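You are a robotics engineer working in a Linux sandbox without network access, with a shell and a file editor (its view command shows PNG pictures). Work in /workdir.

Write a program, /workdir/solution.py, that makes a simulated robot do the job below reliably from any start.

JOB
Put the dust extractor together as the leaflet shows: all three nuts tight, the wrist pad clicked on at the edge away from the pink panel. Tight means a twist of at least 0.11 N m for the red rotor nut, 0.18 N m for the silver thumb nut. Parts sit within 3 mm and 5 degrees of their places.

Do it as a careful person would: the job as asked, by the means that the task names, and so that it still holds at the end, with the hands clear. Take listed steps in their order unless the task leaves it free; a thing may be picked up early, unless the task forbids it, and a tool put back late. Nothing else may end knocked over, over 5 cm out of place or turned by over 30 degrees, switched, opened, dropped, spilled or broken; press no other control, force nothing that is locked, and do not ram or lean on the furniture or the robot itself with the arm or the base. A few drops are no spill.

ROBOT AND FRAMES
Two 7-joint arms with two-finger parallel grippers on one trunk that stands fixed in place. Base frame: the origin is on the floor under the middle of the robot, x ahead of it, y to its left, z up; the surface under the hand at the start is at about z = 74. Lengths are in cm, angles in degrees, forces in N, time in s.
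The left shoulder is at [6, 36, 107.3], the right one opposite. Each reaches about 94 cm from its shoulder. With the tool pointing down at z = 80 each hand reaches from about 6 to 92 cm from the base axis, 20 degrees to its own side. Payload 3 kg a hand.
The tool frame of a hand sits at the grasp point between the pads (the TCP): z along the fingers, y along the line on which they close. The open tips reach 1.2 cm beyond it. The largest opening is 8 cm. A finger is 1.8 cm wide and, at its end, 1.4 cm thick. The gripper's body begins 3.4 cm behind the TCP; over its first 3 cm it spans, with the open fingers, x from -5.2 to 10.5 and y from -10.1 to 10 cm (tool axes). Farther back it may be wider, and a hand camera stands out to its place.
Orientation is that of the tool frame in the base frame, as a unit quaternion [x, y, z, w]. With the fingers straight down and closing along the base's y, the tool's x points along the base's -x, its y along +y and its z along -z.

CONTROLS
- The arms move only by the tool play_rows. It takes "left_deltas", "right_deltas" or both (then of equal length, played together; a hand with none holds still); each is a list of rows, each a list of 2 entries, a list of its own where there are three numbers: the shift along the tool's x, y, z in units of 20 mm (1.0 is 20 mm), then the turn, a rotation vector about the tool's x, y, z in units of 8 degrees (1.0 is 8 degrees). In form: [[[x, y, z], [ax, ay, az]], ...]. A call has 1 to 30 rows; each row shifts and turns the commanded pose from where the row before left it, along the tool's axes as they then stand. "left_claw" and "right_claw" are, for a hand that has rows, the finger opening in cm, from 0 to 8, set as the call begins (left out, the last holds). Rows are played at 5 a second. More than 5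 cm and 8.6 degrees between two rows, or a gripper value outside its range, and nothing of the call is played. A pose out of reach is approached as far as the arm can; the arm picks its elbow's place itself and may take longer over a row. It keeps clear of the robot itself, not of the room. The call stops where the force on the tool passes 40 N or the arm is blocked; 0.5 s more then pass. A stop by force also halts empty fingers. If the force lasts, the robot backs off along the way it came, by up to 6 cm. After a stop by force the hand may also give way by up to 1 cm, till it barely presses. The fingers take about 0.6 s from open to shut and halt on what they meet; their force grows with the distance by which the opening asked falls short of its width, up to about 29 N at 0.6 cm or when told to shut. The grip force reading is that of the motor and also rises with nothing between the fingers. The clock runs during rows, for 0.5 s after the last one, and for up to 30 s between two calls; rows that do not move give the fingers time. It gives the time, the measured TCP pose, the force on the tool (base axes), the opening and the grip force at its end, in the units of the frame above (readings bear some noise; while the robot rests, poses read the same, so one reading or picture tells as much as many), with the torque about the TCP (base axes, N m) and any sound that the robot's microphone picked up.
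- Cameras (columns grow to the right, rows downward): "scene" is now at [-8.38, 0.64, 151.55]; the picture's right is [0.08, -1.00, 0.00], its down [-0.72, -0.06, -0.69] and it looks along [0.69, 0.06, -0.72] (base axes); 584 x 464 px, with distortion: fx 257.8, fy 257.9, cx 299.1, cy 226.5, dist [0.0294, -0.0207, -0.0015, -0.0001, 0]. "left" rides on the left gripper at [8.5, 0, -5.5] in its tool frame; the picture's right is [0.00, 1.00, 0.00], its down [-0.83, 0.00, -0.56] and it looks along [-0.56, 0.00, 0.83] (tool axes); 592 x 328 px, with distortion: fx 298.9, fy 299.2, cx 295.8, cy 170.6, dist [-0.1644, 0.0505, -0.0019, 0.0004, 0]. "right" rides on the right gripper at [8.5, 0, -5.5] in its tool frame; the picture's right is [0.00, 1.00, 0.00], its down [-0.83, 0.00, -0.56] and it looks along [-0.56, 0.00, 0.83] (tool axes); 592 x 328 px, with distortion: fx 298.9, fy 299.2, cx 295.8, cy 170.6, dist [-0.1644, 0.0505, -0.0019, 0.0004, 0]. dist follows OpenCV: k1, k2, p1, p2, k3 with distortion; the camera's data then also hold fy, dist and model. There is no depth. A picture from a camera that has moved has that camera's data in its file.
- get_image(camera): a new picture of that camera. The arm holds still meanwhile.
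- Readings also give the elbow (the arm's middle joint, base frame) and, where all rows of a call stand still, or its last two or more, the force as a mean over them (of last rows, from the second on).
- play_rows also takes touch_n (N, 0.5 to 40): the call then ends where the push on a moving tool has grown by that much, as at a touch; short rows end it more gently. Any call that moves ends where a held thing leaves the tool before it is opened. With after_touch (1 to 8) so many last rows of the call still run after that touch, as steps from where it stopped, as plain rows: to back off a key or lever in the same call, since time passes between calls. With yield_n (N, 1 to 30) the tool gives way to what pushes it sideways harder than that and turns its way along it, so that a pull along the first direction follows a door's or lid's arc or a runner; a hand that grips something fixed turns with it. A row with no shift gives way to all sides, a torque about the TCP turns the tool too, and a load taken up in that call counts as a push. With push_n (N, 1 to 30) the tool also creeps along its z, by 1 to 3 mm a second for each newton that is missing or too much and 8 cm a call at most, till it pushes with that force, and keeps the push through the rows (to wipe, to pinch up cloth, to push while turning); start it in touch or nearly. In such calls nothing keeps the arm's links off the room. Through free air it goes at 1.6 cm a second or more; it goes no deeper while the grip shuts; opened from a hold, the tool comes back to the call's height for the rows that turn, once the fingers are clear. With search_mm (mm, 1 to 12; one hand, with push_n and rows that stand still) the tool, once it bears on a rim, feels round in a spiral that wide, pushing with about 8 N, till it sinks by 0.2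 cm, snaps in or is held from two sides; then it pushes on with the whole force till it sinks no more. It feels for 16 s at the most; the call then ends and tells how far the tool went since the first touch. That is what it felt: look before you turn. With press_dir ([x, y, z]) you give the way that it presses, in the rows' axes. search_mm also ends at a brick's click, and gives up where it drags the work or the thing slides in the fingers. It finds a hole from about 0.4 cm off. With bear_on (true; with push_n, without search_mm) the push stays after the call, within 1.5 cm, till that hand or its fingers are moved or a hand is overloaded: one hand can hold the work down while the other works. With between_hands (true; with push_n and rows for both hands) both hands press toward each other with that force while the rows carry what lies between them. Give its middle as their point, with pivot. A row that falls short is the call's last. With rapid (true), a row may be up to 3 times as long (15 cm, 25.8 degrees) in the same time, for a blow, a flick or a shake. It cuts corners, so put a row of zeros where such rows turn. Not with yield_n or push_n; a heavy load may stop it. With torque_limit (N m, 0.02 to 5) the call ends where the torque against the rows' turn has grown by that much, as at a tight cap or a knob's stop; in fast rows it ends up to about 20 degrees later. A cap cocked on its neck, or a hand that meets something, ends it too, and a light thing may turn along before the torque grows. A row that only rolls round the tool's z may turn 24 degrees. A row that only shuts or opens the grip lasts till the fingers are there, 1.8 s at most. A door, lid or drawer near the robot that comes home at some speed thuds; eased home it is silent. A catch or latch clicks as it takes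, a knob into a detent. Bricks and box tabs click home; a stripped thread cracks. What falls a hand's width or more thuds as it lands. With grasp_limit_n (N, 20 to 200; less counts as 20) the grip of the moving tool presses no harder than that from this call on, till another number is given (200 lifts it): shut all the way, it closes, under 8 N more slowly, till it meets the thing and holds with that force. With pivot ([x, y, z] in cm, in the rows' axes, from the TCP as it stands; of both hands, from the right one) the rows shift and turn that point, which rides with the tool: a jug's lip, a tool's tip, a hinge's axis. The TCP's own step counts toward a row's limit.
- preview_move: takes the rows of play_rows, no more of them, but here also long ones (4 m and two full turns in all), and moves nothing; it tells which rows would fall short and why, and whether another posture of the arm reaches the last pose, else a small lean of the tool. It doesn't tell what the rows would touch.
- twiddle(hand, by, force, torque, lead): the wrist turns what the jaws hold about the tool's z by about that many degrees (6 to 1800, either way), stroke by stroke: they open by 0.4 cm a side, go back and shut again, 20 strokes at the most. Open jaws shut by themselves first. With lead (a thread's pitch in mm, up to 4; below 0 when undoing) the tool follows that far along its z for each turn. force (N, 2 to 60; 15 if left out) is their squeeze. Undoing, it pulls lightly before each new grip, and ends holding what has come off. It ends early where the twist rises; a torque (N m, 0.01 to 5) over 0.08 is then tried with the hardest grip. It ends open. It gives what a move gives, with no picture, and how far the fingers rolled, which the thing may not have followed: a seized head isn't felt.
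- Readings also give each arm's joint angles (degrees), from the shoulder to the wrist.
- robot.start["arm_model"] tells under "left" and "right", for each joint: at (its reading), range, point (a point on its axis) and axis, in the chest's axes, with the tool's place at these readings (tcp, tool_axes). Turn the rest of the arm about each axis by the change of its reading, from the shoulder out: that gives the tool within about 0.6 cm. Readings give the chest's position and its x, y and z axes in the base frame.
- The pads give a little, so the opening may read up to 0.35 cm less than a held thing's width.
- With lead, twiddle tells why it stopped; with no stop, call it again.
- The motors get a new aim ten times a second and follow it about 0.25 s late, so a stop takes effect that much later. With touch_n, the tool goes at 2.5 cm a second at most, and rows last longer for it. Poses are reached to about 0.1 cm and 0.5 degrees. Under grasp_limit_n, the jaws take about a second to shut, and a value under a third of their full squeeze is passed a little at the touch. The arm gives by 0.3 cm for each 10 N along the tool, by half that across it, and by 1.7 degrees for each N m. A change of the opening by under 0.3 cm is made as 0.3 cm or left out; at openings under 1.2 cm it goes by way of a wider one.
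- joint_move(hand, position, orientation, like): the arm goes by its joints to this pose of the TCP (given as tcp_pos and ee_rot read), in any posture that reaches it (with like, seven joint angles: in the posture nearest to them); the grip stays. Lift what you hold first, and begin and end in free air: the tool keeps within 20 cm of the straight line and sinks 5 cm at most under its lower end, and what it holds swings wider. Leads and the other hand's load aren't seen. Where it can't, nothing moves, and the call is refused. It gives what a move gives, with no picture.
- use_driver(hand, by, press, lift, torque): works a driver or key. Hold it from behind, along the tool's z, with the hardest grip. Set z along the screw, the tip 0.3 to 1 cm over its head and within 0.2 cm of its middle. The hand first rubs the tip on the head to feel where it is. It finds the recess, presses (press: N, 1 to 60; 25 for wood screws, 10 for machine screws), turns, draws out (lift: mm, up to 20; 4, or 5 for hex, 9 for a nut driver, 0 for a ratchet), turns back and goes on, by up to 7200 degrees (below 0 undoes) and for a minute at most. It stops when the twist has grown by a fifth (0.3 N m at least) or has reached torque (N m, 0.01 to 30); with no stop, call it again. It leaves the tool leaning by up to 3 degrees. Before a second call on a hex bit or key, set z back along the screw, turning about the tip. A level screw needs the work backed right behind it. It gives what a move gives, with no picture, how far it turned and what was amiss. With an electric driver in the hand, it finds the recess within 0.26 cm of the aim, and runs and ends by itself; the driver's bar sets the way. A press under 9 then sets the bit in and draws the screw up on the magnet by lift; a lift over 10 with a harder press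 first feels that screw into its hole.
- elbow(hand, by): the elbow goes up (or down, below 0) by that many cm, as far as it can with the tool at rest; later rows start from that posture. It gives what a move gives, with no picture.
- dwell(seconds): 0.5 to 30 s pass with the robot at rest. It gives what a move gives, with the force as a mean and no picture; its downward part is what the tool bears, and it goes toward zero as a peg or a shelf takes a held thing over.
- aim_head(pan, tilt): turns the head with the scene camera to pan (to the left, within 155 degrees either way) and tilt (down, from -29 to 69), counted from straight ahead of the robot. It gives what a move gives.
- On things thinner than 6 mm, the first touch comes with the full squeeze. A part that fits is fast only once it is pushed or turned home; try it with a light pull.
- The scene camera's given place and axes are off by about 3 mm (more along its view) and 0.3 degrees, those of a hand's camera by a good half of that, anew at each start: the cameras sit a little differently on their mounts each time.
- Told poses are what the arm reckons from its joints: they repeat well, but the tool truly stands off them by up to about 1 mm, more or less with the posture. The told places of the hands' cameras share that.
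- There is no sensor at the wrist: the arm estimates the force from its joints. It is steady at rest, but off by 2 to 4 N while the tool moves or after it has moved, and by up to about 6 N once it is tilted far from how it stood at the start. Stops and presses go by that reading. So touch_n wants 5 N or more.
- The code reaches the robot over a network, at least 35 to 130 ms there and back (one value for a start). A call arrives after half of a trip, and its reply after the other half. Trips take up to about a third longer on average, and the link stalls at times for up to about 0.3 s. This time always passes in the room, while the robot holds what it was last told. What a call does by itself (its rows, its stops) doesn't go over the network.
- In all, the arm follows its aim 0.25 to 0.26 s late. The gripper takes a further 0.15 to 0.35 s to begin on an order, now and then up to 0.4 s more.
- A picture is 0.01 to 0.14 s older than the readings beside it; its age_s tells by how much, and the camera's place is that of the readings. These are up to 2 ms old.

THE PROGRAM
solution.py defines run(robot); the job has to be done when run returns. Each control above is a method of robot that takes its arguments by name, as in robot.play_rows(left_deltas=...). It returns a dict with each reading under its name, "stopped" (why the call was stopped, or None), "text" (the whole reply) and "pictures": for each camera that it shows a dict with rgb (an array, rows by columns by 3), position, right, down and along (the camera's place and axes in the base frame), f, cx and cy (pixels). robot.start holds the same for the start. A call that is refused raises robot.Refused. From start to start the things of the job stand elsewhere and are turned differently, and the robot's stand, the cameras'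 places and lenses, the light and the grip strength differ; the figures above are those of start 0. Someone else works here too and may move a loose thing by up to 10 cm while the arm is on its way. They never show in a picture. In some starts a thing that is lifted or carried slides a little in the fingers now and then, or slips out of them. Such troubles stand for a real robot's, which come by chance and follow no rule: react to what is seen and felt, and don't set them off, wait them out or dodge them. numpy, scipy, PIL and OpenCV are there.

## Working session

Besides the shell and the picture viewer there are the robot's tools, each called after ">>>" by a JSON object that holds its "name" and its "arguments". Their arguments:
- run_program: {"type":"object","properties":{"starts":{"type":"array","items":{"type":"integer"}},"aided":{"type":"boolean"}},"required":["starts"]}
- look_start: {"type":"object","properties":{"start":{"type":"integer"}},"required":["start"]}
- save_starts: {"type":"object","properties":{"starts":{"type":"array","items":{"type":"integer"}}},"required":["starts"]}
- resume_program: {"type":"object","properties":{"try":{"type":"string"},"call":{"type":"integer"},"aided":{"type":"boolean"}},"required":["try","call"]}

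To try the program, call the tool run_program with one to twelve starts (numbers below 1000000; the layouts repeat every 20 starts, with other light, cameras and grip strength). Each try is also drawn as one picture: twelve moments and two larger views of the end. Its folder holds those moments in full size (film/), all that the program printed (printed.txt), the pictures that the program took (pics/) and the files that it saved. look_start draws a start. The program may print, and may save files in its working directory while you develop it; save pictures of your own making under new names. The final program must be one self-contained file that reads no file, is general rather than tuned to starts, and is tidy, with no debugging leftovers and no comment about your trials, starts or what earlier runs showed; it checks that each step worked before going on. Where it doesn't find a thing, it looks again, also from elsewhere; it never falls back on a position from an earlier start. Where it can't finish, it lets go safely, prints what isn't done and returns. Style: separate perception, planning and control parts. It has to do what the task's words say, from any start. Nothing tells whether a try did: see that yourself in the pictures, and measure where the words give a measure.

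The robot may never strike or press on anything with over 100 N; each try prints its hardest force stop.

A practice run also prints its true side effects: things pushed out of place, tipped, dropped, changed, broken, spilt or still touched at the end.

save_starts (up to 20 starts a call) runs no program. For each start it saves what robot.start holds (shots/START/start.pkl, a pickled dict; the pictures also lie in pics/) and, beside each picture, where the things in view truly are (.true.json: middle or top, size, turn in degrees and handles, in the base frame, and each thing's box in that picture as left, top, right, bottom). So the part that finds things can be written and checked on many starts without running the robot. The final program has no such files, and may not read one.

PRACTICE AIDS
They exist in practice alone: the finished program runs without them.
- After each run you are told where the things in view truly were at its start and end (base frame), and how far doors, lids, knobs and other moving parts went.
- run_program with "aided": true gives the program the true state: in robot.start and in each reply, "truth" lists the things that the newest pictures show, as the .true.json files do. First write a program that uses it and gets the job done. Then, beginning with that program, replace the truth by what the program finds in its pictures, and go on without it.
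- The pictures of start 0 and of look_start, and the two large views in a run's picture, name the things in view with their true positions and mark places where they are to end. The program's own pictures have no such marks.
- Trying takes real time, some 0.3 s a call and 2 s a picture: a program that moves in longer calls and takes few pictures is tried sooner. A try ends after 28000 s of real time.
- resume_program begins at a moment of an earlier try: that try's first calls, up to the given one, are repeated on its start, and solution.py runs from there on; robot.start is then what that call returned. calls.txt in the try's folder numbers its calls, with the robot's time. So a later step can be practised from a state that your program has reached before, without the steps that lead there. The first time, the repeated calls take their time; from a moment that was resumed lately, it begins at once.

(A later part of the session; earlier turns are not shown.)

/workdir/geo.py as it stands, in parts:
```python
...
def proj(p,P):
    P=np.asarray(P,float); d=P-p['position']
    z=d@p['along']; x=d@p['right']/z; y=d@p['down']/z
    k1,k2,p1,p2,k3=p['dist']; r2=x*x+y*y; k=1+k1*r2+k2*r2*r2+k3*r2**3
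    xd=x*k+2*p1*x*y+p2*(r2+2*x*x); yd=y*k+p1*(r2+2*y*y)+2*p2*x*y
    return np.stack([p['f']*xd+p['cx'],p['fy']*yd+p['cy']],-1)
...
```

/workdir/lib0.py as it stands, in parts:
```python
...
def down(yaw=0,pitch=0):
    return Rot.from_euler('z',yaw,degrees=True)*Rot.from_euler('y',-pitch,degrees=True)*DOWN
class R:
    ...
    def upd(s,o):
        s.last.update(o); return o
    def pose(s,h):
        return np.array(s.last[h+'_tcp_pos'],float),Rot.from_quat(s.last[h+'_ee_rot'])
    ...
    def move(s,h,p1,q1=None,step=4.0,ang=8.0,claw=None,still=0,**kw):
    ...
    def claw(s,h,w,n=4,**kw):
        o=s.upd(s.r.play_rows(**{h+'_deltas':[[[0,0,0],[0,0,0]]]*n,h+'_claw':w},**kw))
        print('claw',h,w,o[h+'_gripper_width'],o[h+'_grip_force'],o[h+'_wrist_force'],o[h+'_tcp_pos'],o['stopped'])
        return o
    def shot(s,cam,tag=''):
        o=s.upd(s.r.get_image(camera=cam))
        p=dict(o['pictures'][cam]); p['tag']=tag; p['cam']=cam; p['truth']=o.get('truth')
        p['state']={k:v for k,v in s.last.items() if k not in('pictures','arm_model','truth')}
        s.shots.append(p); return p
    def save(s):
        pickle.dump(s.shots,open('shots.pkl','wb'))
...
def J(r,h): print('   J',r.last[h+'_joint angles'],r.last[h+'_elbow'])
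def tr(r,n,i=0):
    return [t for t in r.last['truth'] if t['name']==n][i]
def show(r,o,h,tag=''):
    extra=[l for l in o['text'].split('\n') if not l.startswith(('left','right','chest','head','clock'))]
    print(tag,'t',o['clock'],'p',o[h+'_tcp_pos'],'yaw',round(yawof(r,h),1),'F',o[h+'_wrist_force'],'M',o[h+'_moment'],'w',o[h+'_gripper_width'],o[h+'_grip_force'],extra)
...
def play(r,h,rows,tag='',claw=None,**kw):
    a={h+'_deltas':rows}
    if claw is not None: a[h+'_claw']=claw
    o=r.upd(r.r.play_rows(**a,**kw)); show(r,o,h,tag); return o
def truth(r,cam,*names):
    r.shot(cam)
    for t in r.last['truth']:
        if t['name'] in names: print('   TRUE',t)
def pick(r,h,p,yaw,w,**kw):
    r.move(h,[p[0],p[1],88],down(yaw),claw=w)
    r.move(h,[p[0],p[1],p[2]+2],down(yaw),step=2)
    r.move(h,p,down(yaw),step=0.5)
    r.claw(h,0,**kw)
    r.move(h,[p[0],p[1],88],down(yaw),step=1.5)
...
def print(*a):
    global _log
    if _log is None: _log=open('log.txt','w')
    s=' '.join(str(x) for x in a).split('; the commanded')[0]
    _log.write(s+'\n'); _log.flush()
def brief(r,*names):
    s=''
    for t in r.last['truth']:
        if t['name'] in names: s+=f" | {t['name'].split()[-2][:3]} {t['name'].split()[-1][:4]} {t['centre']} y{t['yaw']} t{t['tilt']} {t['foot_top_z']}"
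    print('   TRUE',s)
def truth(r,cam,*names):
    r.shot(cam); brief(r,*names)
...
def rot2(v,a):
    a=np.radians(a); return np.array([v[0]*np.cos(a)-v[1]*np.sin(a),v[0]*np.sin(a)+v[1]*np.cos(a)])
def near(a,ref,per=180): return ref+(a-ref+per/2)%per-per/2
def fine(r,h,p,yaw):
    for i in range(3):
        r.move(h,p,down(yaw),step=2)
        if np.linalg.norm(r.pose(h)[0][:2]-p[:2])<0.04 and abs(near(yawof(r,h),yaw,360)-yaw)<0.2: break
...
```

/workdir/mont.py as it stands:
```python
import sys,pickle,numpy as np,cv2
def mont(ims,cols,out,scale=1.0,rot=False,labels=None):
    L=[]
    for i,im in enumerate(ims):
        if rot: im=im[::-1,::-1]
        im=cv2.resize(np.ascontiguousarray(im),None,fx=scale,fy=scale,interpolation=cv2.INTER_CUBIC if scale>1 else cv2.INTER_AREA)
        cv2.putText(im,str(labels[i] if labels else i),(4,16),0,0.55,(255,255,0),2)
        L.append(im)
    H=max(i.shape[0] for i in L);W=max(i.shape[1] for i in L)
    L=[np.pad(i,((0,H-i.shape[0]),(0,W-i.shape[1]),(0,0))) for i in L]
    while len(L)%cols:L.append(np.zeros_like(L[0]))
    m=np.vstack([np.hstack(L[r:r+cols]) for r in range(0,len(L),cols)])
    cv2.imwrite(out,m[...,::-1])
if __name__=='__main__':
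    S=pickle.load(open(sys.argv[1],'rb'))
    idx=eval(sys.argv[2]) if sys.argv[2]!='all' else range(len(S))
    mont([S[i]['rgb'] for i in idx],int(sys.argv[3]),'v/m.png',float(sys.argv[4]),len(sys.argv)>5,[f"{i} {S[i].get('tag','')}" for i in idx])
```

```bash
cd /workdir; cat lib0.py > solution.py; cat >> solution.py <<'E'
def run(robot):
    r=R(robot)
    r.shot('scene'); H=tr(r,'extractor housing'); c=np.array(H['centre'][:2])
    r.move('right',(45,-35,105),down(0))
    yaw=near(H['yaw'],-35,180); yaw=yaw+np.clip(-35-yaw,-50,50)
    h='left'
    r.move(h,[*c,92],down(yaw),claw=2.5)
    r.move(h,[*c,81],down(yaw),step=2)
    o=r.move(h,[*c,78.2],down(yaw),step=0.5,touch_n=6); J(r,h)
    r.claw(h,0); truth(r,h,'extractor housing')
    o=r.move(h,[c[0]-9,c[1],78.2],down(yaw),step=0.6); show(r,o,h,'drag'); truth(r,h,'extractor housing')
    r.claw(h,2.5); r.move(h,[*r.pose(h)[0][:2],92],step=2); truth(r,h,'extractor housing')
E
```

```text
(no output)
```

>>> {"name": "run_program", "arguments": {"starts": [5,11], "aided": true}}

```text
start 5: the program ran to its end; ended at 19 s after 12 calls; force stops 0; side effects: none; picture: runs/015_start5/film.png
truly, at the start (base frame, cm): extractor housing middle [74.4, 2.6, 78.6], turned -93.0 degrees; extractor rotor middle [56.8, 21.1, 75.7], turned -150.0 degrees; filter frame middle [73.4, 29.6, 76.2], turned -90.0 degrees; filter cartridge middle [56.0, -15.4, 76.0], turned -100.0 degrees; filter cartridge middle [56.6, -25.6, 76.0], turned -90.0 degrees; extractor grille middle [73.6, -25.0, 75.6], turned -90.0 degrees; red rotor nut middle [49.3, 37.5, 75.3], turned -143.0 degrees; silver thumb nut middle [58.0, 37.3, 75.4], turned -90.0 degrees; silver thumb nut middle [62.3, 40.3, 75.4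], turned -126.0 degrees; wrist pad middle [56.6, -33.8, 75.9], turned 0.0 degrees; rotor board middle [65.4, 29.7, 74.4], turned -90.0 degrees; filter board middle [65.6, -25.0, 74.4], turned -90.0 degrees; door lever middle [23.8, 67.2, 102.1], turned to -0.0 degrees (shut 0.0, open 40.0)
truly, at the end (base frame, cm): extractor housing middle [65.5, 2.9, 78.6], turned -90.0 degrees; extractor rotor middle [56.8, 21.1, 75.7], turned -150.0 degrees; filter frame middle [73.4, 29.6, 76.2], turned -90.0 degrees; filter cartridge middle [56.0, -15.4, 76.0], turned -100.0 degrees; filter cartridge middle [56.6, -25.6, 76.0], turned -90.0 degrees; extractor grille middle [73.6, -25.0, 75.6], turned -90.0 degrees; red rotor nut middle [49.3, 37.5, 75.3], turned -143.0 degrees; silver thumb nut middle [58.0, 37.3, 75.4], turned -90.0 degrees; silver thumb nut middle [62.3, 40.3, 75.4], turned -126.0 degrees; wrist pad middle [56.6, -33.8, 75.9], turned 0.0 degrees; rotor board middle [65.4, 29.7, 74.4], turned -90.0 degrees; filter board middle [65.6, -25.0, 74.4], turned -90.0 degrees; dust extractor leaflet middle [97.8, 8.9, 87.3], turned -99.0 degrees; black powder jar middle [74.6, -49.0, 76.1], turned -90.0 degrees
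truly, parts that move: door lever turns from 0 (shut) to 40 (open) degrees: -0 at the start, -0 to -0 on the way, -0 at the end

start 11: the program ran to its end; ended at 19 s after 12 calls; force stops 0; side effects: none; picture: runs/015_start11/film.png
truly, at the start (base frame, cm): extractor housing middle [73.6, -5.8, 78.6], turned -92.0 degrees; extractor rotor middle [59.3, 13.5, 75.7], turned -139.0 degrees; filter frame middle [78.7, 19.3, 76.2], turned -92.0 degrees; filter cartridge middle [62.0, -23.7, 76.0], turned -31.0 degrees; filter cartridge middle [60.9, -35.7, 76.0], turned -88.0 degrees; extractor grille middle [80.7, -38.2, 75.6], turned -70.0 degrees; red rotor nut middle [55.9, 25.3, 75.3], turned 17.0 degrees; silver thumb nut middle [63.4, 27.2, 75.4], turned -92.0 degrees; silver thumb nut middle [68.0, 31.2, 75.1], turned -121.0 degrees; wrist pad middle [63.6, -45.0, 75.9], turned -134.0 degrees; rotor board middle [70.7, 19.5, 74.4], turned -92.0 degrees; door lever middle [28.8, 57.2, 102.1], turned to -0.0 degrees (shut 0.0, open 40.0); filter board middle [69.8, -34.8, 74.4], turned -88.0 degrees
truly, at the end (base frame, cm): extractor housing middle [64.7, -5.7, 78.6], turned -90.0 degrees; extractor rotor middle [59.3, 13.5, 75.7], turned -139.0 degrees; filter frame middle [78.7, 19.3, 76.2], turned -92.0 degrees; filter cartridge middle [62.0, -23.7, 76.0], turned -31.0 degrees; filter cartridge middle [60.9, -35.7, 76.0], turned -88.0 degrees; extractor grille middle [80.7, -38.2, 75.6], turned -70.0 degrees; red rotor nut middle [55.9, 25.3, 75.3], turned 17.0 degrees; silver thumb nut middle [63.4, 27.2, 75.4], turned -92.0 degrees; silver thumb nut middle [68.0, 31.2, 75.1], turned -121.0 degrees; wrist pad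 middle [63.6, -45.0, 75.9], turned -134.0 degrees; rotor board middle [70.7, 19.5, 74.4], turned -92.0 degrees; filter board middle [69.8, -34.8, 74.4], turned -88.0 degrees; dust extractor leaflet middle [104.1, -3.1, 87.3], turned -82.0 degrees
truly, parts that move: door lever turns from 0 (shut) to 40 (open) degrees: -0 at the start, -0 to -0 on the way, -0 at the end
```

```bash
cd /workdir; ./L 220 1; ./L 220 2
```

```text
move right [ 45 -35 105] err [-0.03 -0.04 -0.02] 0.28 F [-1.0, 0.4, 0.2] w 8.0 t 2.2 None
move left [74.4  2.6 92. ] err [-0.09 -0.07  0.02] 0.13 F [-0.3, 0.3, -0.2] w 2.51 t 4.8 None
move left [74.4  2.6 81. ] err [0.04 0.01 0.06] 0.13 F [0.2, 0.8, -0.4] w 2.51 t 6.6 None
move left [74.4  2.6 78.2] err [ 0.06 -0.04 -0.01] 0.13 F [1.2, -0.4, 0.5] w 2.51 t 8.4 None
   J [19.1, 61.9, 10.8, 65.3, -11.9, 53.7, -11.7] [35.49, 24.22, 114.99]
claw left 0 0.56 40.7 [0.6, -0.7, 0.8] [74.45, 2.54, 78.19] None
   TRUE  | ext hous [74.4, 2.6, 78.6] y-93.0 t0 [74.0, 83.2]
move left [65.4  2.6 78.2] err [ 0.2   0.28 -0.03] 0.27 F [5.3, 0.9, 1.3] w 0.56 t 14.2 None
drag t 14.2 p [65.6, 2.88, 78.17] yaw -42.9 F [5.3, 0.9, 1.3] M [-0.07, 0.07, -0.32] w 0.56 41.1 []
   TRUE  | ext hous [65.5, 2.9, 78.6] y-90.0 t0 [74.0, 83.2]
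claw left 2.5 2.45 0.0 [0.0, 0.6, 1.3] [65.59, 2.88, 78.17] None
move left [65.59  2.88 92.  ] err [-0.2  -0.14 -0.04] 0.0 F [-1.1, -0.2, -0.2] w 2.45 t 18.4 None
   TRUE  | ext hous [65.5, 2.9, 78.6] y-90.0 t0 [74.0, 83.2]
move right [ 45 -35 105] err [-0.08 -0.04 -0.06] 0.34 F [-1.3, 1.8, -0.7] w 8.01 t 1.8 None
move left [73.6 -5.8 92. ] err [-0.06 -0.07  0.  ] 0.09 F [-0.5, 0.8, 1.0] w 2.55 t 4.7 None
move left [73.6 -5.8 81. ] err [0.01 0.03 0.05] 0.26 F [0.2, 0.3, 0.3] w 2.55 t 6.6 None
move left [73.6 -5.8 78.2] err [ 0.03  0.02 -0.17] 0.26 F [0.1, 0.7, 0.8] w 2.55 t 8.5 None
   J [26.4, 74.5, 12.2, 41.9, -12.8, 64.8, -6.7] [34.41, 19.91, 107.98]
claw left 0 0.56 41.3 [1.0, 1.5, 0.8] [73.64, -5.77, 78.1] None
   TRUE  | ext hous [73.6, -5.8, 78.6] y-92.0 t0 [74.0, 83.2]
move left [64.6 -5.8 78.2] err [ 0.06  0.1  -0.11] 0.26 F [5.5, 0.8, 0.7] w 0.56 t 14.3 None
drag t 14.3 p [64.66, -5.7, 78.09] yaw -41.9 F [5.5, 0.8, 0.7] M [0.0, 0.39, 0.13] w 0.56 40.7 []
   TRUE  | ext hous [64.7, -5.7, 78.6] y-90.0 t0 [74.0, 83.2]
claw left 2.5 2.44 0.1 [2.3, 0.3, 0.7] [64.66, -5.7, 78.09] None
move left [64.66 -5.7  92.  ] err [-0.12 -0.05  0.11] 0.16 F [0.7, 0.0, -0.6] w 2.44 t 18.8 None
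   TRUE  | ext hous [64.7, -5.7, 78.6] y-90.0 t0 [74.0, 83.2]
```

```bash
cd /workdir; cat lib0.py > solution.py; cat >> solution.py <<'E'
def roll(r,h,deg,dz=0,claw=None,pre=0,post=0,**kw):
    n=int(np.ceil(abs(deg)/23.5))
    rows=[Z]*pre+[[[0,0,dz/n/2],[0,0,deg/n/8]]]*n+[Z]*post
    a={h+'_deltas':rows}
    if claw is not None:a[h+'_claw']=claw
    return r.upd(r.r.play_rows(**a,**kw))
def run(robot):
    r=R(robot); h='left'
    show(r,r.last,h,'start'); J(r,h); truth(r,h,'silver thumb nut','extractor housing')
    p0=r.pose(h)[0]; w=r.last[h+'_gripper_width']
    j7=r.last[h+'_joint angles'][6]
    r.claw(h,3.3,n=1)
    roll(r,h,j7-80); J(r,h)
    if abs(r.last[h+'_joint angles'][6]-80)>10:
        return
    for i in range(14):
        o=r.claw(h,w-0.15,n=1)
        o=roll(r,h,230,dz=0.04); m1=o[h+'_moment'][2]; show(r,o,h,'turned')
        o=r.claw(h,3.3,n=1); m0=o[h+'_moment'][2]
        print(i,'held twist',round(m1-m0,3)); brief(r,'silver thumb nut','extractor housing')
        if abs(m1-m0)>0.1: break
        roll(r,h,-230)
    roll(r,h,-230)
    for i in range(5):
        o=r.claw(h,0,n=1)
        o=roll(r,h,12); m1=o[h+'_moment'][2]; show(r,o,h,'turned')
        o=r.claw(h,3.3,n=1); m0=o[h+'_moment'][2]
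        print(i,'held twist',round(m1-m0,3)); brief(r,'silver thumb nut','extractor housing')
    o=r.claw(h,0,n=1)
    for i in range(3):
        o=roll(r,h,50);show(r,o,h,'turned'); brief(r,'silver thumb nut','extractor housing')
    o=r.claw(h,3.3,n=1); show(r,o,h,'open')
    r.move(h,[*p0[:2],95],step=2); r.move(h,[55,25,95],down(-40))
    h='right'
    r.move(h,[51,-38,92],down(0),claw=4.6); r.shot(h); t=tr(r,'wrist pad'); c=t['centre']
    pick(r,h,[c[0],c[1],76.3],near(t['yaw'],0),4.6)
    r.move(h,[*r.pose(h)[0][:2],90]); r.move(h,[60,-5,90]); r.shot(h); r.shot('scene'); g=tr(r,'extractor grille'); H=tr(r,'extractor housing'); t=tr(r,'wrist pad')
    brief(r,'extractor grille','wrist pad','extractor housing')
    off=np.array(t['centre'][:2])-r.pose(h)[0][:2]; print('off',off)
    xy=np.array(g['centre'][:2])+rot2([0,5.2],g['yaw'])-off
    yaw=near(g['yaw'],0)
    r.move(h,[*xy,88],down(yaw)); fine(r,h,np.array([*xy,84.6]),yaw); truth(r,h,'wrist pad','extractor grille')
    o=r.move(h,[*xy,82.9],down(yaw),step=0.2,touch_n=5); show(r,o,h,'touch'); brief(r,'wrist pad','extractor grille')
    for f in (8,12,16,20,25,30):
        play(r,h,[Z]*5,'push %d'%f,push_n=f); brief(r,'wrist pad','extractor grille')
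    o=r.move(h,r.pose(h)[0]+[0,0,0.9],step=0.15,touch_n=5); show(r,o,h,'pull'); brief(r,'wrist pad','extractor grille')
    r.claw(h,4.6); r.move(h,[*xy,92]); truth(r,h,'wrist pad','extractor grille'); r.save()
E
```

```text
(no output)
```

>>> {"name": "resume_program", "arguments": {"try": "runs/010_start12", "call": 152, "aided": true}}

```text
start 12: the program ran to its end; ended at 565 s after 108 calls; force stops 0; side effects: none; picture: runs/016_start12/film.png
truly, at the start (base frame, cm): extractor housing middle [65.6, -1.7, 78.6], turned 8.0 degrees; extractor rotor middle [47.9, 23.2, 75.7], turned 11.0 degrees; filter frame middle [68.6, 25.0, 76.2], turned -90.0 degrees; filter cartridge middle [50.8, -19.9, 76.0], turned 133.0 degrees; filter cartridge middle [51.5, -29.7, 76.0], turned -93.0 degrees; extractor grille middle [68.6, -26.4, 75.6], turned 102.0 degrees; red rotor nut middle [47.6, 32.5, 75.3], turned -90.0 degrees; silver thumb nut middle [53.1, 32.5, 75.4], turned -90.0 degrees; silver thumb nut middle [58.7, 33.8, 75.4], turned -93.0 degrees; wrist pad middle [51.0, -37.9, 75.9], turned -3.0 degrees; rotor board middle [60.6, 25.0, 74.4], turned -90.0 degrees; filter board middle [60.5, -29.6, 74.4], turned -93.0 degrees; dust extractor leaflet middle [92.8, 9.2, 87.3], turned -89.0 degrees
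truly, at the end (base frame, cm): extractor housing middle [65.4, -1.7, 78.6], turned 7.0 degrees; filter frame middle [65.4, -1.7, 80.0], turned -173.0 degrees; filter cartridge middle [68.6, -1.3, 80.1], turned -173.0 degrees; filter cartridge middle [62.1, -2.0, 80.1], turned 7.0 degrees; extractor grille middle [65.4, -1.7, 82.2], turned 7.0 degrees; silver thumb nut middle [57.9, -2.6, 82.3], turned -126.0 degrees; wrist pad middle [64.8, 3.5, 82.9], turned 7.0 degrees; rotor board middle [60.6, 25.0, 74.4], turned -90.0 degrees; dust extractor leaflet middle [92.8, 9.2, 87.3], turned -89.0 degrees; filter board middle [60.5, -29.6, 74.4], turned -93.0 degrees
```

```bash
cd /workdir; ./L 250 1 | grep -v "^claw"
```

```text
start t 378.7 p [57.87, -2.73, 83.65] yaw 0.0 F [0.6, 0.2, 0.6] M [-0.15, 0.14, 0.14] w 2.48 35.8 ["stopped in row 6 (left hand): the force on the tool changed by as much as was asked
   J [29.9, 35.4, 7.3, 104.7, -6.6, 40.5, 40.9] [27.11, 22.69, 128.3]
   TRUE  | ext hous [65.4, -1.7, 78.6] y7.0 t0 [74.0, 83.2] | thu nut [57.8, -2.7, 82.9] y-90.0 t0 [82.3, 83.6] | thu nut [58.7, 33.8, 75.4] y-93.0 t0 [74.8, 76.1]
   J [37.0, 35.0, -0.3, 105.0, -0.1, 40.0, 76.3] [25.88, 21.08, 128.4]
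turned t 385.6 p [57.73, -2.68, 83.61] yaw 168.6 F [-3.9, -2.3, -0.3] M [0.01, 0.11, -0.03] w 2.48 20.4 []
0 held twist -0.02
   TRUE  | ext hous [65.3, -1.7, 78.6] y7.0 t0 [74.0, 83.2] | thu nut [57.8, -2.6, 82.9] y35.0 t0 [82.2, 83.5] | thu nut [58.7, 33.8, 75.4] y-93.0 t0 [74.8, 76.1]
turned t 394.3 p [57.63, -2.63, 83.59] yaw 168.8 F [-6.2, 1.3, -0.1] M [0.04, 0.34, -0.04] w 2.55 17.1 []
1 held twist 0.02
   TRUE  | ext hous [65.3, -1.7, 78.6] y7.0 t0 [74.0, 83.2] | thu nut [57.8, -2.6, 82.8] y163.0 t0 [82.2, 83.5] | thu nut [58.7, 33.8, 75.4] y-93.0 t0 [74.8, 76.1]
turned t 404.0 p [57.83, -2.64, 83.61] yaw 168.7 F [-3.1, -0.3, -1.1] M [-0.17, 0.09, 0.0] w 2.48 19.9 []
2 held twist -0.05
   TRUE  | ext hous [65.3, -1.7, 78.6] y7.0 t0 [74.0, 83.2] | thu nut [57.8, -2.6, 82.8] y-57.0 t0 [82.1, 83.4] | thu nut [58.7, 33.8, 75.4] y-93.0 t0 [74.8, 76.1]
turned t 412.7 p [57.79, -2.66, 83.64] yaw 168.7 F [-3.8, 0.4, 0.2] M [-0.06, 0.19, -0.03] w 2.48 17.0 []
3 held twist 0.07
   TRUE  | ext hous [65.3, -1.7, 78.6] y7.0 t0 [74.0, 83.2] | thu nut [57.8, -2.6, 82.7] y65.0 t0 [82.0, 83.3] | thu nut [58.7, 33.8, 75.4] y-93.0 t0 [74.8, 76.1]
turned t 420.5 p [57.64, -2.63, 83.64] yaw 168.2 F [-3.3, -1.0, 0.3] M [0.11, 0.28, -0.02] w 2.52 17.6 []
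4 held twist -0.03
   TRUE  | ext hous [65.3, -1.7, 78.6] y7.0 t0 [74.0, 83.2] | thu nut [57.8, -2.6, 82.6] y-167.0 t0 [82.0, 83.3] | thu nut [58.7, 33.8, 75.4] y-93.0 t0 [74.8, 76.1]
turned t 429.1 p [57.79, -2.68, 83.62] yaw 168.7 F [-1.2, -3.6, -1.2] M [0.09, 0.2, -0.01] w 2.48 20.8 []
5 held twist -0.01
   TRUE  | ext hous [65.3, -1.7, 78.6] y7.0 t0 [74.0, 83.2] | thu nut [57.8, -2.6, 82.6] y-27.0 t0 [81.9, 83.2] | thu nut [58.7, 33.8, 75.4] y-93.0 t0 [74.8, 76.1]
turned t 437.4 p [57.65, -2.65, 83.66] yaw 168.4 F [-4.7, 1.0, 0.9] M [0.01, 0.25, 0.02] w 2.52 17.1 []
6 held twist 0.04
   TRUE  | ext hous [65.3, -1.7, 78.6] y7.0 t0 [74.0, 83.2] | thu nut [57.8, -2.6, 82.5] y101.0 t0 [81.8, 83.1] | thu nut [58.7, 33.8, 75.4] y-93.0 t0 [74.8, 76.1]
turned t 446.2 p [57.65, -2.65, 83.64] yaw 168.5 F [-5.3, 1.7, -0.2] M [0.08, 0.06, 0.02] w 2.52 17.4 []
7 held twist -0.02
   TRUE  | ext hous [65.3, -1.7, 78.6] y7.0 t0 [74.0, 83.2] | thu nut [57.8, -2.6, 82.4] y-129.0 t0 [81.8, 83.1] | thu nut [58.7, 33.8, 75.4] y-93.0 t0 [74.8, 76.1]
turned t 454.5 p [57.68, -2.67, 83.65] yaw 168.6 F [-4.2, 0.0, -0.7] M [-0.04, 0.16, 0.0] w 2.45 17.3 []
8 held twist -0.01
   TRUE  | ext hous [65.3, -1.7, 78.6] y7.0 t0 [74.0, 83.2] | thu nut [57.8, -2.6, 82.4] y3.0 t0 [81.7, 83.0] | thu nut [58.7, 33.8, 75.4] y-93.0 t0 [74.8, 76.1]
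turned t 463.2 p [57.9, -2.68, 83.72] yaw 169.1 F [-0.5, -1.4, -0.7] M [-0.17, 0.03, 0.03] w 2.48 17.5 []
9 held twist -0.05
   TRUE  | ext hous [65.3, -1.7, 78.6] y7.0 t0 [74.0, 83.2] | thu nut [57.8, -2.6, 82.3] y-107.0 t0 [81.7, 83.0] | thu nut [58.7, 33.8, 75.4] y-93.0 t0 [74.8, 76.1]
turned t 471.5 p [57.88, -2.68, 83.67] yaw 169.0 F [0.4, -1.5, 0.5] M [-0.08, 0.17, -0.03] w 2.48 17.0 []
10 held twist -0.04
   TRUE  | ext hous [65.3, -1.7, 78.6] y7.0 t0 [74.0, 83.2] | thu nut [57.8, -2.6, 82.3] y-108.0 t0 [81.7, 83.0] | thu nut [58.7, 33.8, 75.4] y-93.0 t0 [74.8, 76.1]
turned t 479.9 p [57.84, -2.72, 83.69] yaw 168.9 F [2.2, -3.2, 0.3] M [-0.05, 0.19, 0.06] w 2.48 16.9 []
11 held twist 0.08
   TRUE  | ext hous [65.3, -1.7, 78.6] y7.0 t0 [74.0, 83.2] | thu nut [57.8, -2.6, 82.3] y-109.0 t0 [81.7, 83.0] | thu nut [58.7, 33.8, 75.4] y-93.0 t0 [74.8, 76.1]
turned t 487.5 p [57.88, -2.68, 83.69] yaw 168.7 F [2.2, -3.1, -0.8] M [-0.18, 0.3, 0.06] w 2.48 17.0 []
12 held twist 0.1
   TRUE  | ext hous [65.3, -1.7, 78.6] y7.0 t0 [74.0, 83.2] | thu nut [57.8, -2.6, 82.3] y-109.0 t0 [81.7, 83.0] | thu nut [58.7, 33.8, 75.4] y-93.0 t0 [74.8, 76.1]
turned t 495.5 p [57.87, -2.71, 83.7] yaw 169.0 F [1.1, -3.5, 0.5] M [-0.15, 0.21, -0.05] w 2.48 17.4 []
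13 held twist 0.06
   TRUE  | ext hous [65.3, -1.8, 78.6] y7.0 t0 [74.0, 83.2] | thu nut [57.8, -2.6, 82.3] y-110.0 t0 [81.7, 83.0] | thu nut [58.7, 33.8, 75.4] y-93.0 t0 [74.8, 76.1]
turned t 504.0 p [57.83, -2.64, 83.65] yaw 109.2 F [-2.5, -1.1, -0.8] M [0.07, 0.43, 0.33] w 2.42 36.0 []
0 held twist 0.27
   TRUE  | ext hous [65.4, -1.7, 78.6] y7.0 t0 [74.0, 83.2] | thu nut [57.8, -2.6, 82.3] y-114.0 t0 [81.7, 83.0] | thu nut [58.7, 33.8, 75.4] y-93.0 t0 [74.8, 76.1]
turned t 507.8 p [57.83, -2.69, 83.65] yaw 97.4 F [-1.9, -1.8, 1.1] M [-0.07, 0.21, 0.3] w 2.45 36.0 []
1 held twist 0.36
   TRUE  | ext hous [65.4, -1.7, 78.6] y7.0 t0 [74.0, 83.2] | thu nut [57.8, -2.6, 82.3] y-123.0 t0 [81.7, 83.0] | thu nut [58.7, 33.8, 75.4] y-93.0 t0 [74.8, 76.1]
turned t 511.1 p [57.88, -2.59, 83.62] yaw 85.2 F [2.1, -0.1, -0.1] M [-0.08, 0.44, 0.06] w 2.48 35.9 []
2 held twist 0.08
   TRUE  | ext hous [65.4, -1.7, 78.6] y7.0 t0 [74.0, 83.2] | thu nut [57.9, -2.6, 82.3] y-123.0 t0 [81.7, 83.0] | thu nut [58.7, 33.8, 75.4] y-93.0 t0 [74.8, 76.1]
turned t 514.7 p [57.88, -2.58, 83.62] yaw 73.2 F [0.6, 1.0, -1.5] M [-0.16, 0.14, 0.16] w 2.42 35.7 []
3 held twist 0.11
   TRUE  | ext hous [65.4, -1.7, 78.6] y7.0 t0 [74.0, 83.2] | thu nut [57.9, -2.6, 82.3] y-123.0 t0 [81.7, 83.0] | thu nut [58.7, 33.8, 75.4] y-93.0 t0 [74.8, 76.1]
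turned t 518.3 p [57.89, -2.58, 83.61] yaw 61.1 F [1.8, -0.3, 0.7] M [-0.18, 0.07, 0.32] w 2.48 36.2 []
4 held twist 0.24
   TRUE  | ext hous [65.4, -1.7, 78.6] y7.0 t0 [74.0, 83.2] | thu nut [57.9, -2.6, 82.3] y-124.0 t0 [81.7, 83.0] | thu nut [58.7, 33.8, 75.4] y-93.0 t0 [74.8, 76.1]
turned t 522.4 p [57.91, -2.61, 83.61] yaw 11.1 F [0.9, -0.5, -0.7] M [0.02, 0.22, 0.12] w 2.42 36.1 []
   TRUE  | ext hous [65.4, -1.7, 78.6] y7.0 t0 [74.0, 83.2] | thu nut [57.9, -2.6, 82.3] y-125.0 t0 [81.7, 83.0] | thu nut [58.7, 33.8, 75.4] y-93.0 t0 [74.8, 76.1]
turned t 523.6 p [57.89, -2.62, 83.6] yaw -39.2 F [0.3, -0.8, 0.0] M [-0.03, -0.01, 0.02] w 2.48 36.2 []
   TRUE  | ext hous [65.4, -1.7, 78.6] y7.0 t0 [74.0, 83.2] | thu nut [57.9, -2.6, 82.3] y-125.0 t0 [81.7, 83.0] | thu nut [58.7, 33.8, 75.4] y-93.0 t0 [74.8, 76.1]
turned t 524.9 p [57.88, -2.64, 83.59] yaw -88.9 F [1.7, -1.1, -0.6] M [-0.08, 0.18, 0.29] w 2.45 35.7 []
   TRUE  | ext hous [65.4, -1.7, 78.6] y7.0 t0 [74.0, 83.2] | thu nut [57.9, -2.6, 82.3] y-126.0 t0 [81.7, 83.0] | thu nut [58.7, 33.8, 75.4] y-93.0 t0 [74.8, 76.1]
open t 526.3 p [57.88, -2.65, 83.59] yaw -89.0 F [0.8, -0.6, -0.9] M [-0.01, 0.21, 0.03] w 3.25 0.1 []
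move left [57.87 -2.73 95.  ] err [-0.05  0.17  0.08] 0.0 F [1.1, -1.3, -0.9] w 3.25 t 528.2 None
move left [55 25 95] err [ 0.14  0.01 -0.21] 0.57 F [0.1, -1.0, -0.9] w 3.25 t 530.2 None
move right [ 51 -38  92] err [0.02 0.   0.02] 0.4 F [0.2, 1.9, 0.5] w 4.58 t 531.5 None
move right [ 51.  -37.9  88. ] err [-0.04  0.04 -0.05] 0.79 F [-1.0, 1.6, 0.8] w 4.58 t 532.7 None
move right [ 51.  -37.9  78.3] err [0.07 0.   0.05] 0.25 F [-0.9, 0.3, 0.3] w 4.58 t 534.4 None
move right [ 51.  -37.9  76.3] err [-0.03 -0.01  0.03] 0.21 F [0.2, 1.0, 1.0] w 4.58 t 536.0 None
move right [ 51.  -37.9  88. ] err [-0.06 -0.02 -0.1 ] 0.09 F [0.0, -0.2, -1.5] w 3.15 t 540.1 None
move right [ 50.94 -37.92  90.  ] err [ 0.03 -0.03  0.08] 0.0 F [-0.8, 0.6, -1.0] w 3.15 t 540.9 None
move right [60 -5 90] err [-0.14  0.04  0.09] 0.38 F [0.2, 0.5, 0.9] w 3.15 t 543.4 None
   TRUE  | ext hous [65.4, -1.7, 78.6] y7.0 t0 [74.0, 83.2] | ext gril [65.4, -1.7, 82.2] y7.0 t0 [81.4, 83.0] | wri pad [59.9, -5.0, 89.7] y-3.0 t0 [88.5, 90.9]
off [ 0.04 -0.04]
move right [64.73  3.5  88.  ] err [ 0.05  0.03 -0.02] 0.53 F [0.1, 1.9, -0.4] w 3.15 t 545.3 None
move right [64.73  3.5  84.6 ] err [ 0.01 -0.07 -0.06] 0.38 F [1.9, 0.4, 0.2] w 3.15 t 546.4 None
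move right [64.73  3.5  84.6 ] err [ 0.01 -0.01  0.06] 0.58 F [0.6, -0.1, 0.6] w 3.15 t 547.3 None
   TRUE  | ext gril [65.4, -1.7, 82.2] y7.0 t0 [81.4, 83.0] | wri pad [64.9, 3.5, 84.3] y7.0 t1 [83.1, 85.4]
move right [64.73  3.5  82.9 ] err [0.03 0.02 0.46] 0.11 F [0.0, 0.5, 0.6] w 3.15 t 549.9 stopped in row 9 (right hand): the force on the tool changed by as much as was asked
touch t 549.9 p [64.76, 3.52, 83.36] yaw 7.1 F [0.0, 0.5, 0.6] M [-0.23, -0.03, 0.22] w 3.15 36.1 ["stopped in row 9 (right hand): the force on the tool changed by as much as was asked
   TRUE  | ext gril [65.4, -1.7, 82.2] y7.0 t0 [81.4, 83.0] | wri pad [64.9, 3.5, 83.0] y7.0 t0 [81.8, 84.1]
push 8 t 551.5 p [64.77, 3.53, 83.35] yaw 7.1 F [-2.4, -1.2, 7.5] M [-0.26, 0.04, 0.22] w 3.15 35.6 []
   TRUE  | ext gril [65.4, -1.7, 82.2] y7.0 t0 [81.4, 83.0] | wri pad [64.9, 3.5, 83.0] y7.0 t0 [81.8, 84.1]
push 12 t 553.2 p [64.77, 3.54, 83.34] yaw 7.1 F [-4.3, -2.4, 11.5] M [-0.29, 0.06, 0.22] w 3.15 36.5 []
   TRUE  | ext gril [65.4, -1.7, 82.2] y7.0 t0 [81.4, 83.0] | wri pad [64.9, 3.5, 83.0] y7.0 t0 [81.8, 84.1]
push 16 t 554.8 p [64.78, 3.54, 83.33] yaw 7.1 F [-6.1, -3.6, 15.3] M [-0.31, 0.08, 0.21] w 3.15 36.4 []
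   TRUE  | ext gril [65.4, -1.7, 82.2] y7.0 t0 [81.4, 83.0] | wri pad [64.9, 3.5, 83.0] y7.0 t0 [81.8, 84.1]
push 20 t 556.5 p [64.78, 3.55, 83.33] yaw 7.0 F [-4.7, -3.9, 18.0] M [-0.32, 0.11, 0.2] w 3.15 36.2 []
   TRUE  | ext gril [65.4, -1.7, 82.2] y7.0 t0 [81.4, 83.0] | wri pad [64.9, 3.5, 83.0] y7.0 t0 [81.8, 84.1]
push 25 t 558.1 p [64.72, 3.52, 83.24] yaw 7.0 F [-9.0, -5.6, 23.6] M [-0.34, 0.16, 0.21] w 3.15 36.3 ['heard: snap']
   TRUE  | ext gril [65.4, -1.7, 82.2] y7.0 t0 [81.4, 83.0] | wri pad [64.8, 3.5, 82.9] y7.0 t0 [81.7, 84.0]
push 30 t 559.7 p [64.72, 3.52, 83.24] yaw 7.0 F [-11.7, -7.4, 29.0] M [-0.38, 0.15, 0.2] w 3.15 36.2 []
   TRUE  | ext gril [65.4, -1.7, 82.2] y7.0 t0 [81.4, 83.0] | wri pad [64.8, 3.5, 82.9] y7.0 t0 [81.7, 84.0]
move right [64.72  3.52 84.14] err [ 0.   0.  -0.9] 0.16 F [0.8, 1.7, 1.7] w 3.15 t 560.7 stopped in row 2 (right hand): the force on the tool changed by as much as was asked
pull t 560.7 p [64.72, 3.52, 83.24] yaw 6.9 F [0.8, 1.7, 1.7] M [-0.31, 0.17, 0.2] w 3.15 35.8 ["stopped in row 2 (right hand): the force on the tool changed by as much as was asked
   TRUE  | ext gril [65.4, -1.7, 82.2] y7.0 t0 [81.4, 83.0] | wri pad [64.8, 3.5, 82.9] y7.0 t0 [81.7, 84.0]
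move right [64.73  3.5  92.  ] err [-0.01 -0.08 -0.03] 0.0 F [-1.1, 1.0, -1.6] w 4.65 t 564.5 None
   TRUE  | ext gril [65.4, -1.7, 82.2] y7.0 t0 [81.4, 83.0] | wri pad [64.8, 3.5, 82.9] y7.0 t0 [81.7, 84.0]
```

```bash
cd /workdir; mkdir -p data; for d in runs/013_* runs/014_*; do s=${d##*start}; ln -sfn ../$d data/$s; done; python3 - <<'E'
import pickle,numpy as np
from mont import mont
ims=[];lab=[]
for s in (0,17,8):
    S=pickle.load(open(f'data/{s}/shots.pkl','rb'))
    for i in range(4): ims.append(S[i]['rgb']);lab.append(f'{s} {i}')
print([(i,p['tag']) for i,p in enumerate(S)])
print({k:v for k,v in S[0].items() if k not in('rgb','truth','state')})
ims=[ims[i] for i in (2,3,6,0,1,4,10,11,7,8,9,5)];lab=[lab[i] for i in (2,3,6,0,1,4,10,11,7,8,9,5)]
mont(ims,3,'v/m.png',1,True,lab)
E
```

```text
[(0, 'survey'), (1, 'survey'), (2, 'survey'), (3, 'survey'), (4, 'survey'), (5, 'calib'), (6, 'calib'), (7, 'calib'), (8, 'calib'), (9, 'calib'), (10, 'calib'), (11, 'calib'), (12, 'calib'), (13, 'extractor rotor A'), (14, 'extractor rotor B'), (15, 'red rotor nut A'), (16, 'red rotor nut B'), (17, 'silver thumb nut A'), (18, 'silver thumb nut B'), (19, 'silver thumb nut A'), (20, 'silver thumb nut B'), (21, 'filter frame A'), (22, 'filter frame B'), (23, 'filter cartridge A'), (24, 'filter cartridge B'), (25, 'filter cartridge A'), (26, 'filter cartridge B'), (27, 'wrist pad A'), (28, 'wrist pad B'), (29, 'extractor grille A'), (30, 'extractor grille B')]
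{'position': array([ 41.98,  20.15, 112.95]), 'right': array([-7.e-04,  1.e+00,  2.e-03]), 'down': array([9.853e-01, 3.000e-04, 1.703e-01]), 'along': array([ 0.1703,  0.0021, -0.9854]), 'f': 298.9, 'cx': 295.8, 'cy': 170.6, 'fy': 299.2, 'dist': array([-0.1644,  0.0505, -0.0019,  0.0004,  0.    ]), 'model': 'radial', 'age_s': 0.028, 'tag': 'survey', 'cam': 'left'}
```

View /workdir/v/m.png

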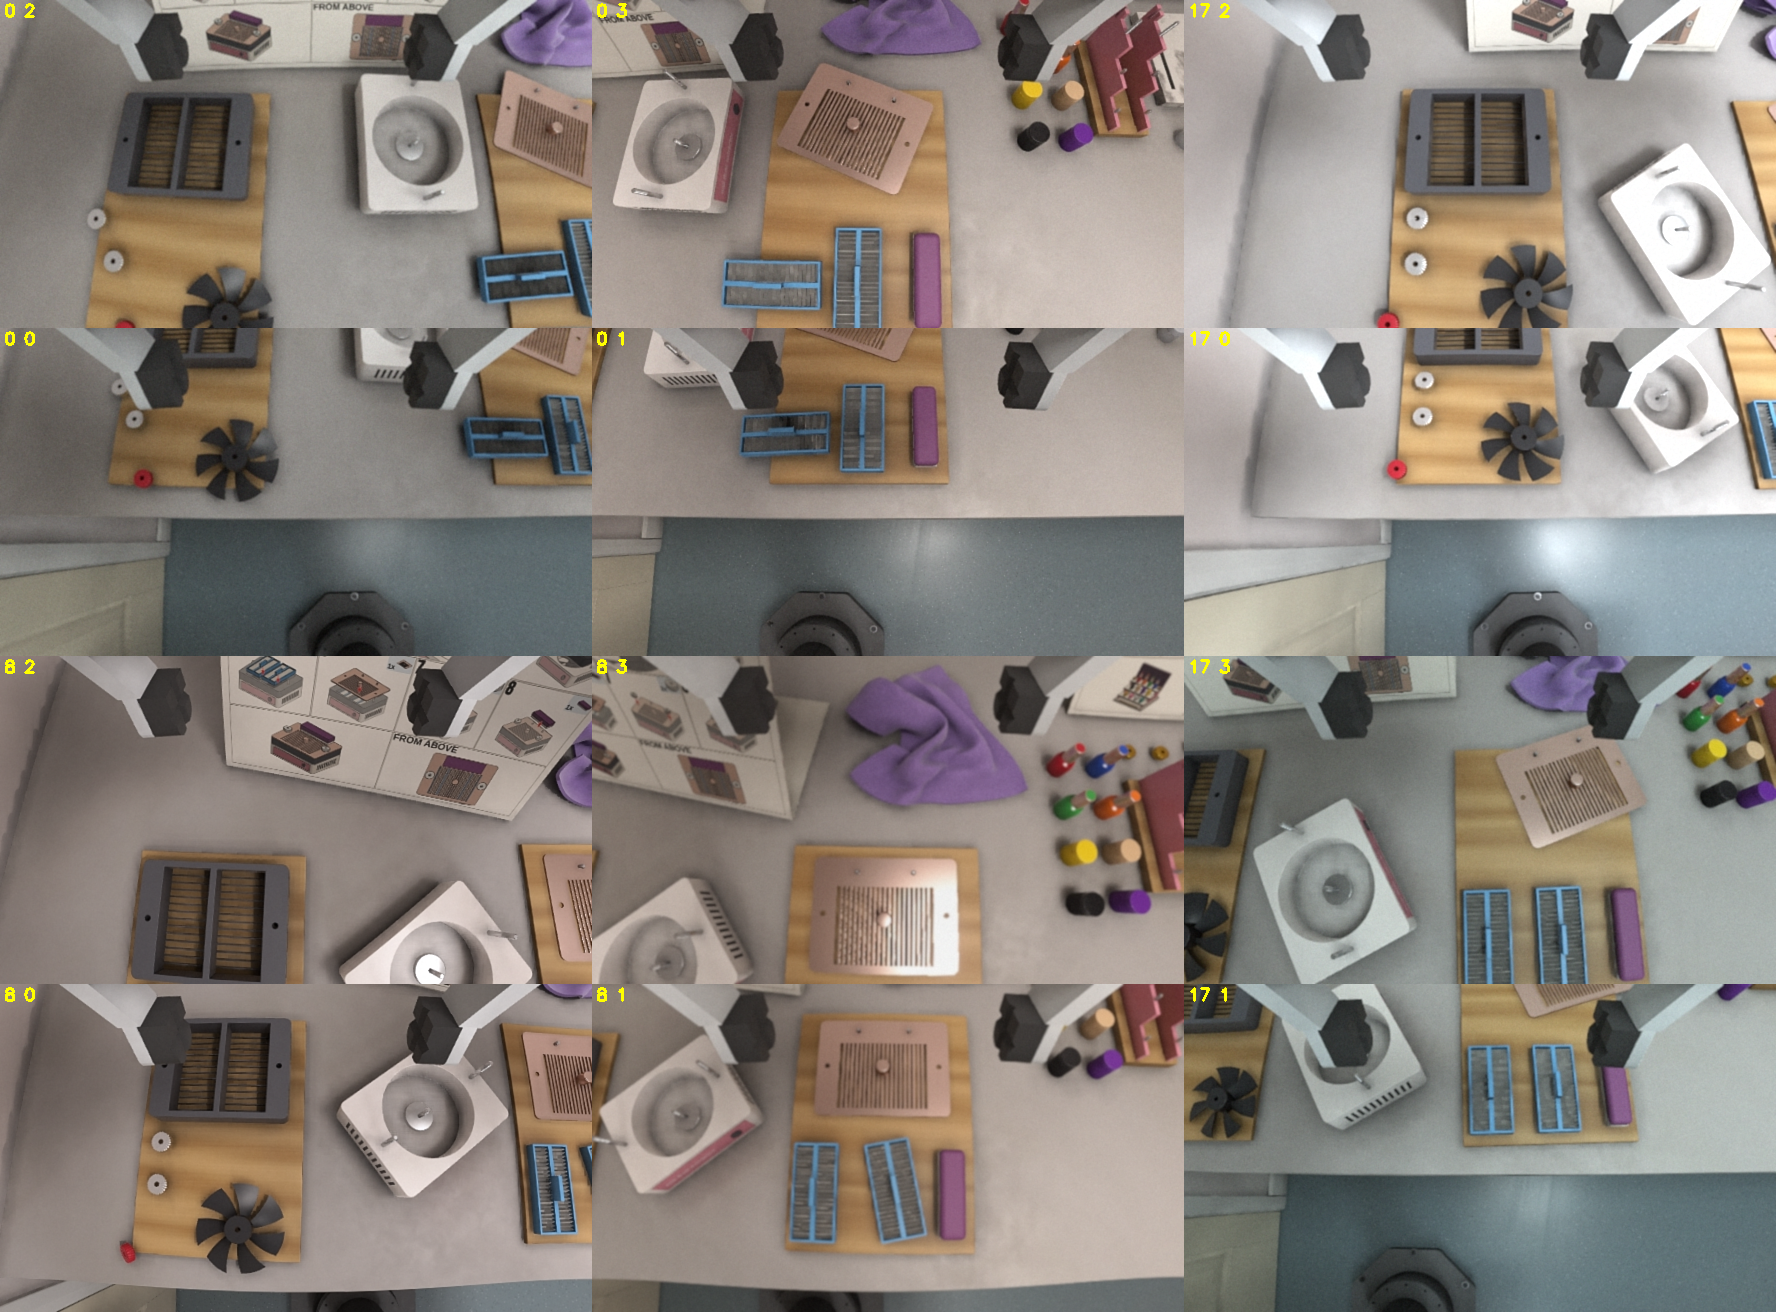

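```bash
cd /workdir; python3 - <<'E'
import pickle,numpy as np,cv2
from mont import mont
from geo import proj
ims=[];lab=[]
for s,name in ((7,'red'),(8,'red'),(16,'red'),(18,'red'),(10,'red'),(17,'red'),(3,'silver'),(11,'silver'),(0,'silver'),(17,'silver'),(8,'silver'),(14,'silver')):
    S=pickle.load(open(f'data/{s}/shots.pkl','rb'))
    V=[p for p in S if p['tag'].startswith(name)]
    if name=='silver':
        k=0
        for i in (1,3):
            tcp=np.array(V[i]['state']['left_tcp_pos'])
            t=min([t for t in V[i]['truth'] if t['name'].startswith(name)],key=lambda t:np.linalg.norm(np.array(t['centre'][:2])-tcp[:2]))
            if t['tilt']>5 or (s==0 and t['centre'][1]>45): k=i-1
        V=V[k:k+2]
    for p in V:
        tcp=np.array(V[1]['state']['left_tcp_pos'])
        t=min([t for t in p['truth'] if t['name'].startswith(name)],key=lambda t:np.linalg.norm(np.array(t['centre'][:2])-tcp[:2]))
        u,v=proj(p,t['centre']).astype(int)
        im=np.pad(p['rgb'],((70,70),(70,70),(0,0)))[max(v,0):max(v,0)+140,max(u,0):max(u,0)+140]
        ims.append(im);lab.append(f"{s} t{t['tilt']}")
mont(ims,6,'v/m.png',2.1,True,lab)
E
```

```text
(no output)
```

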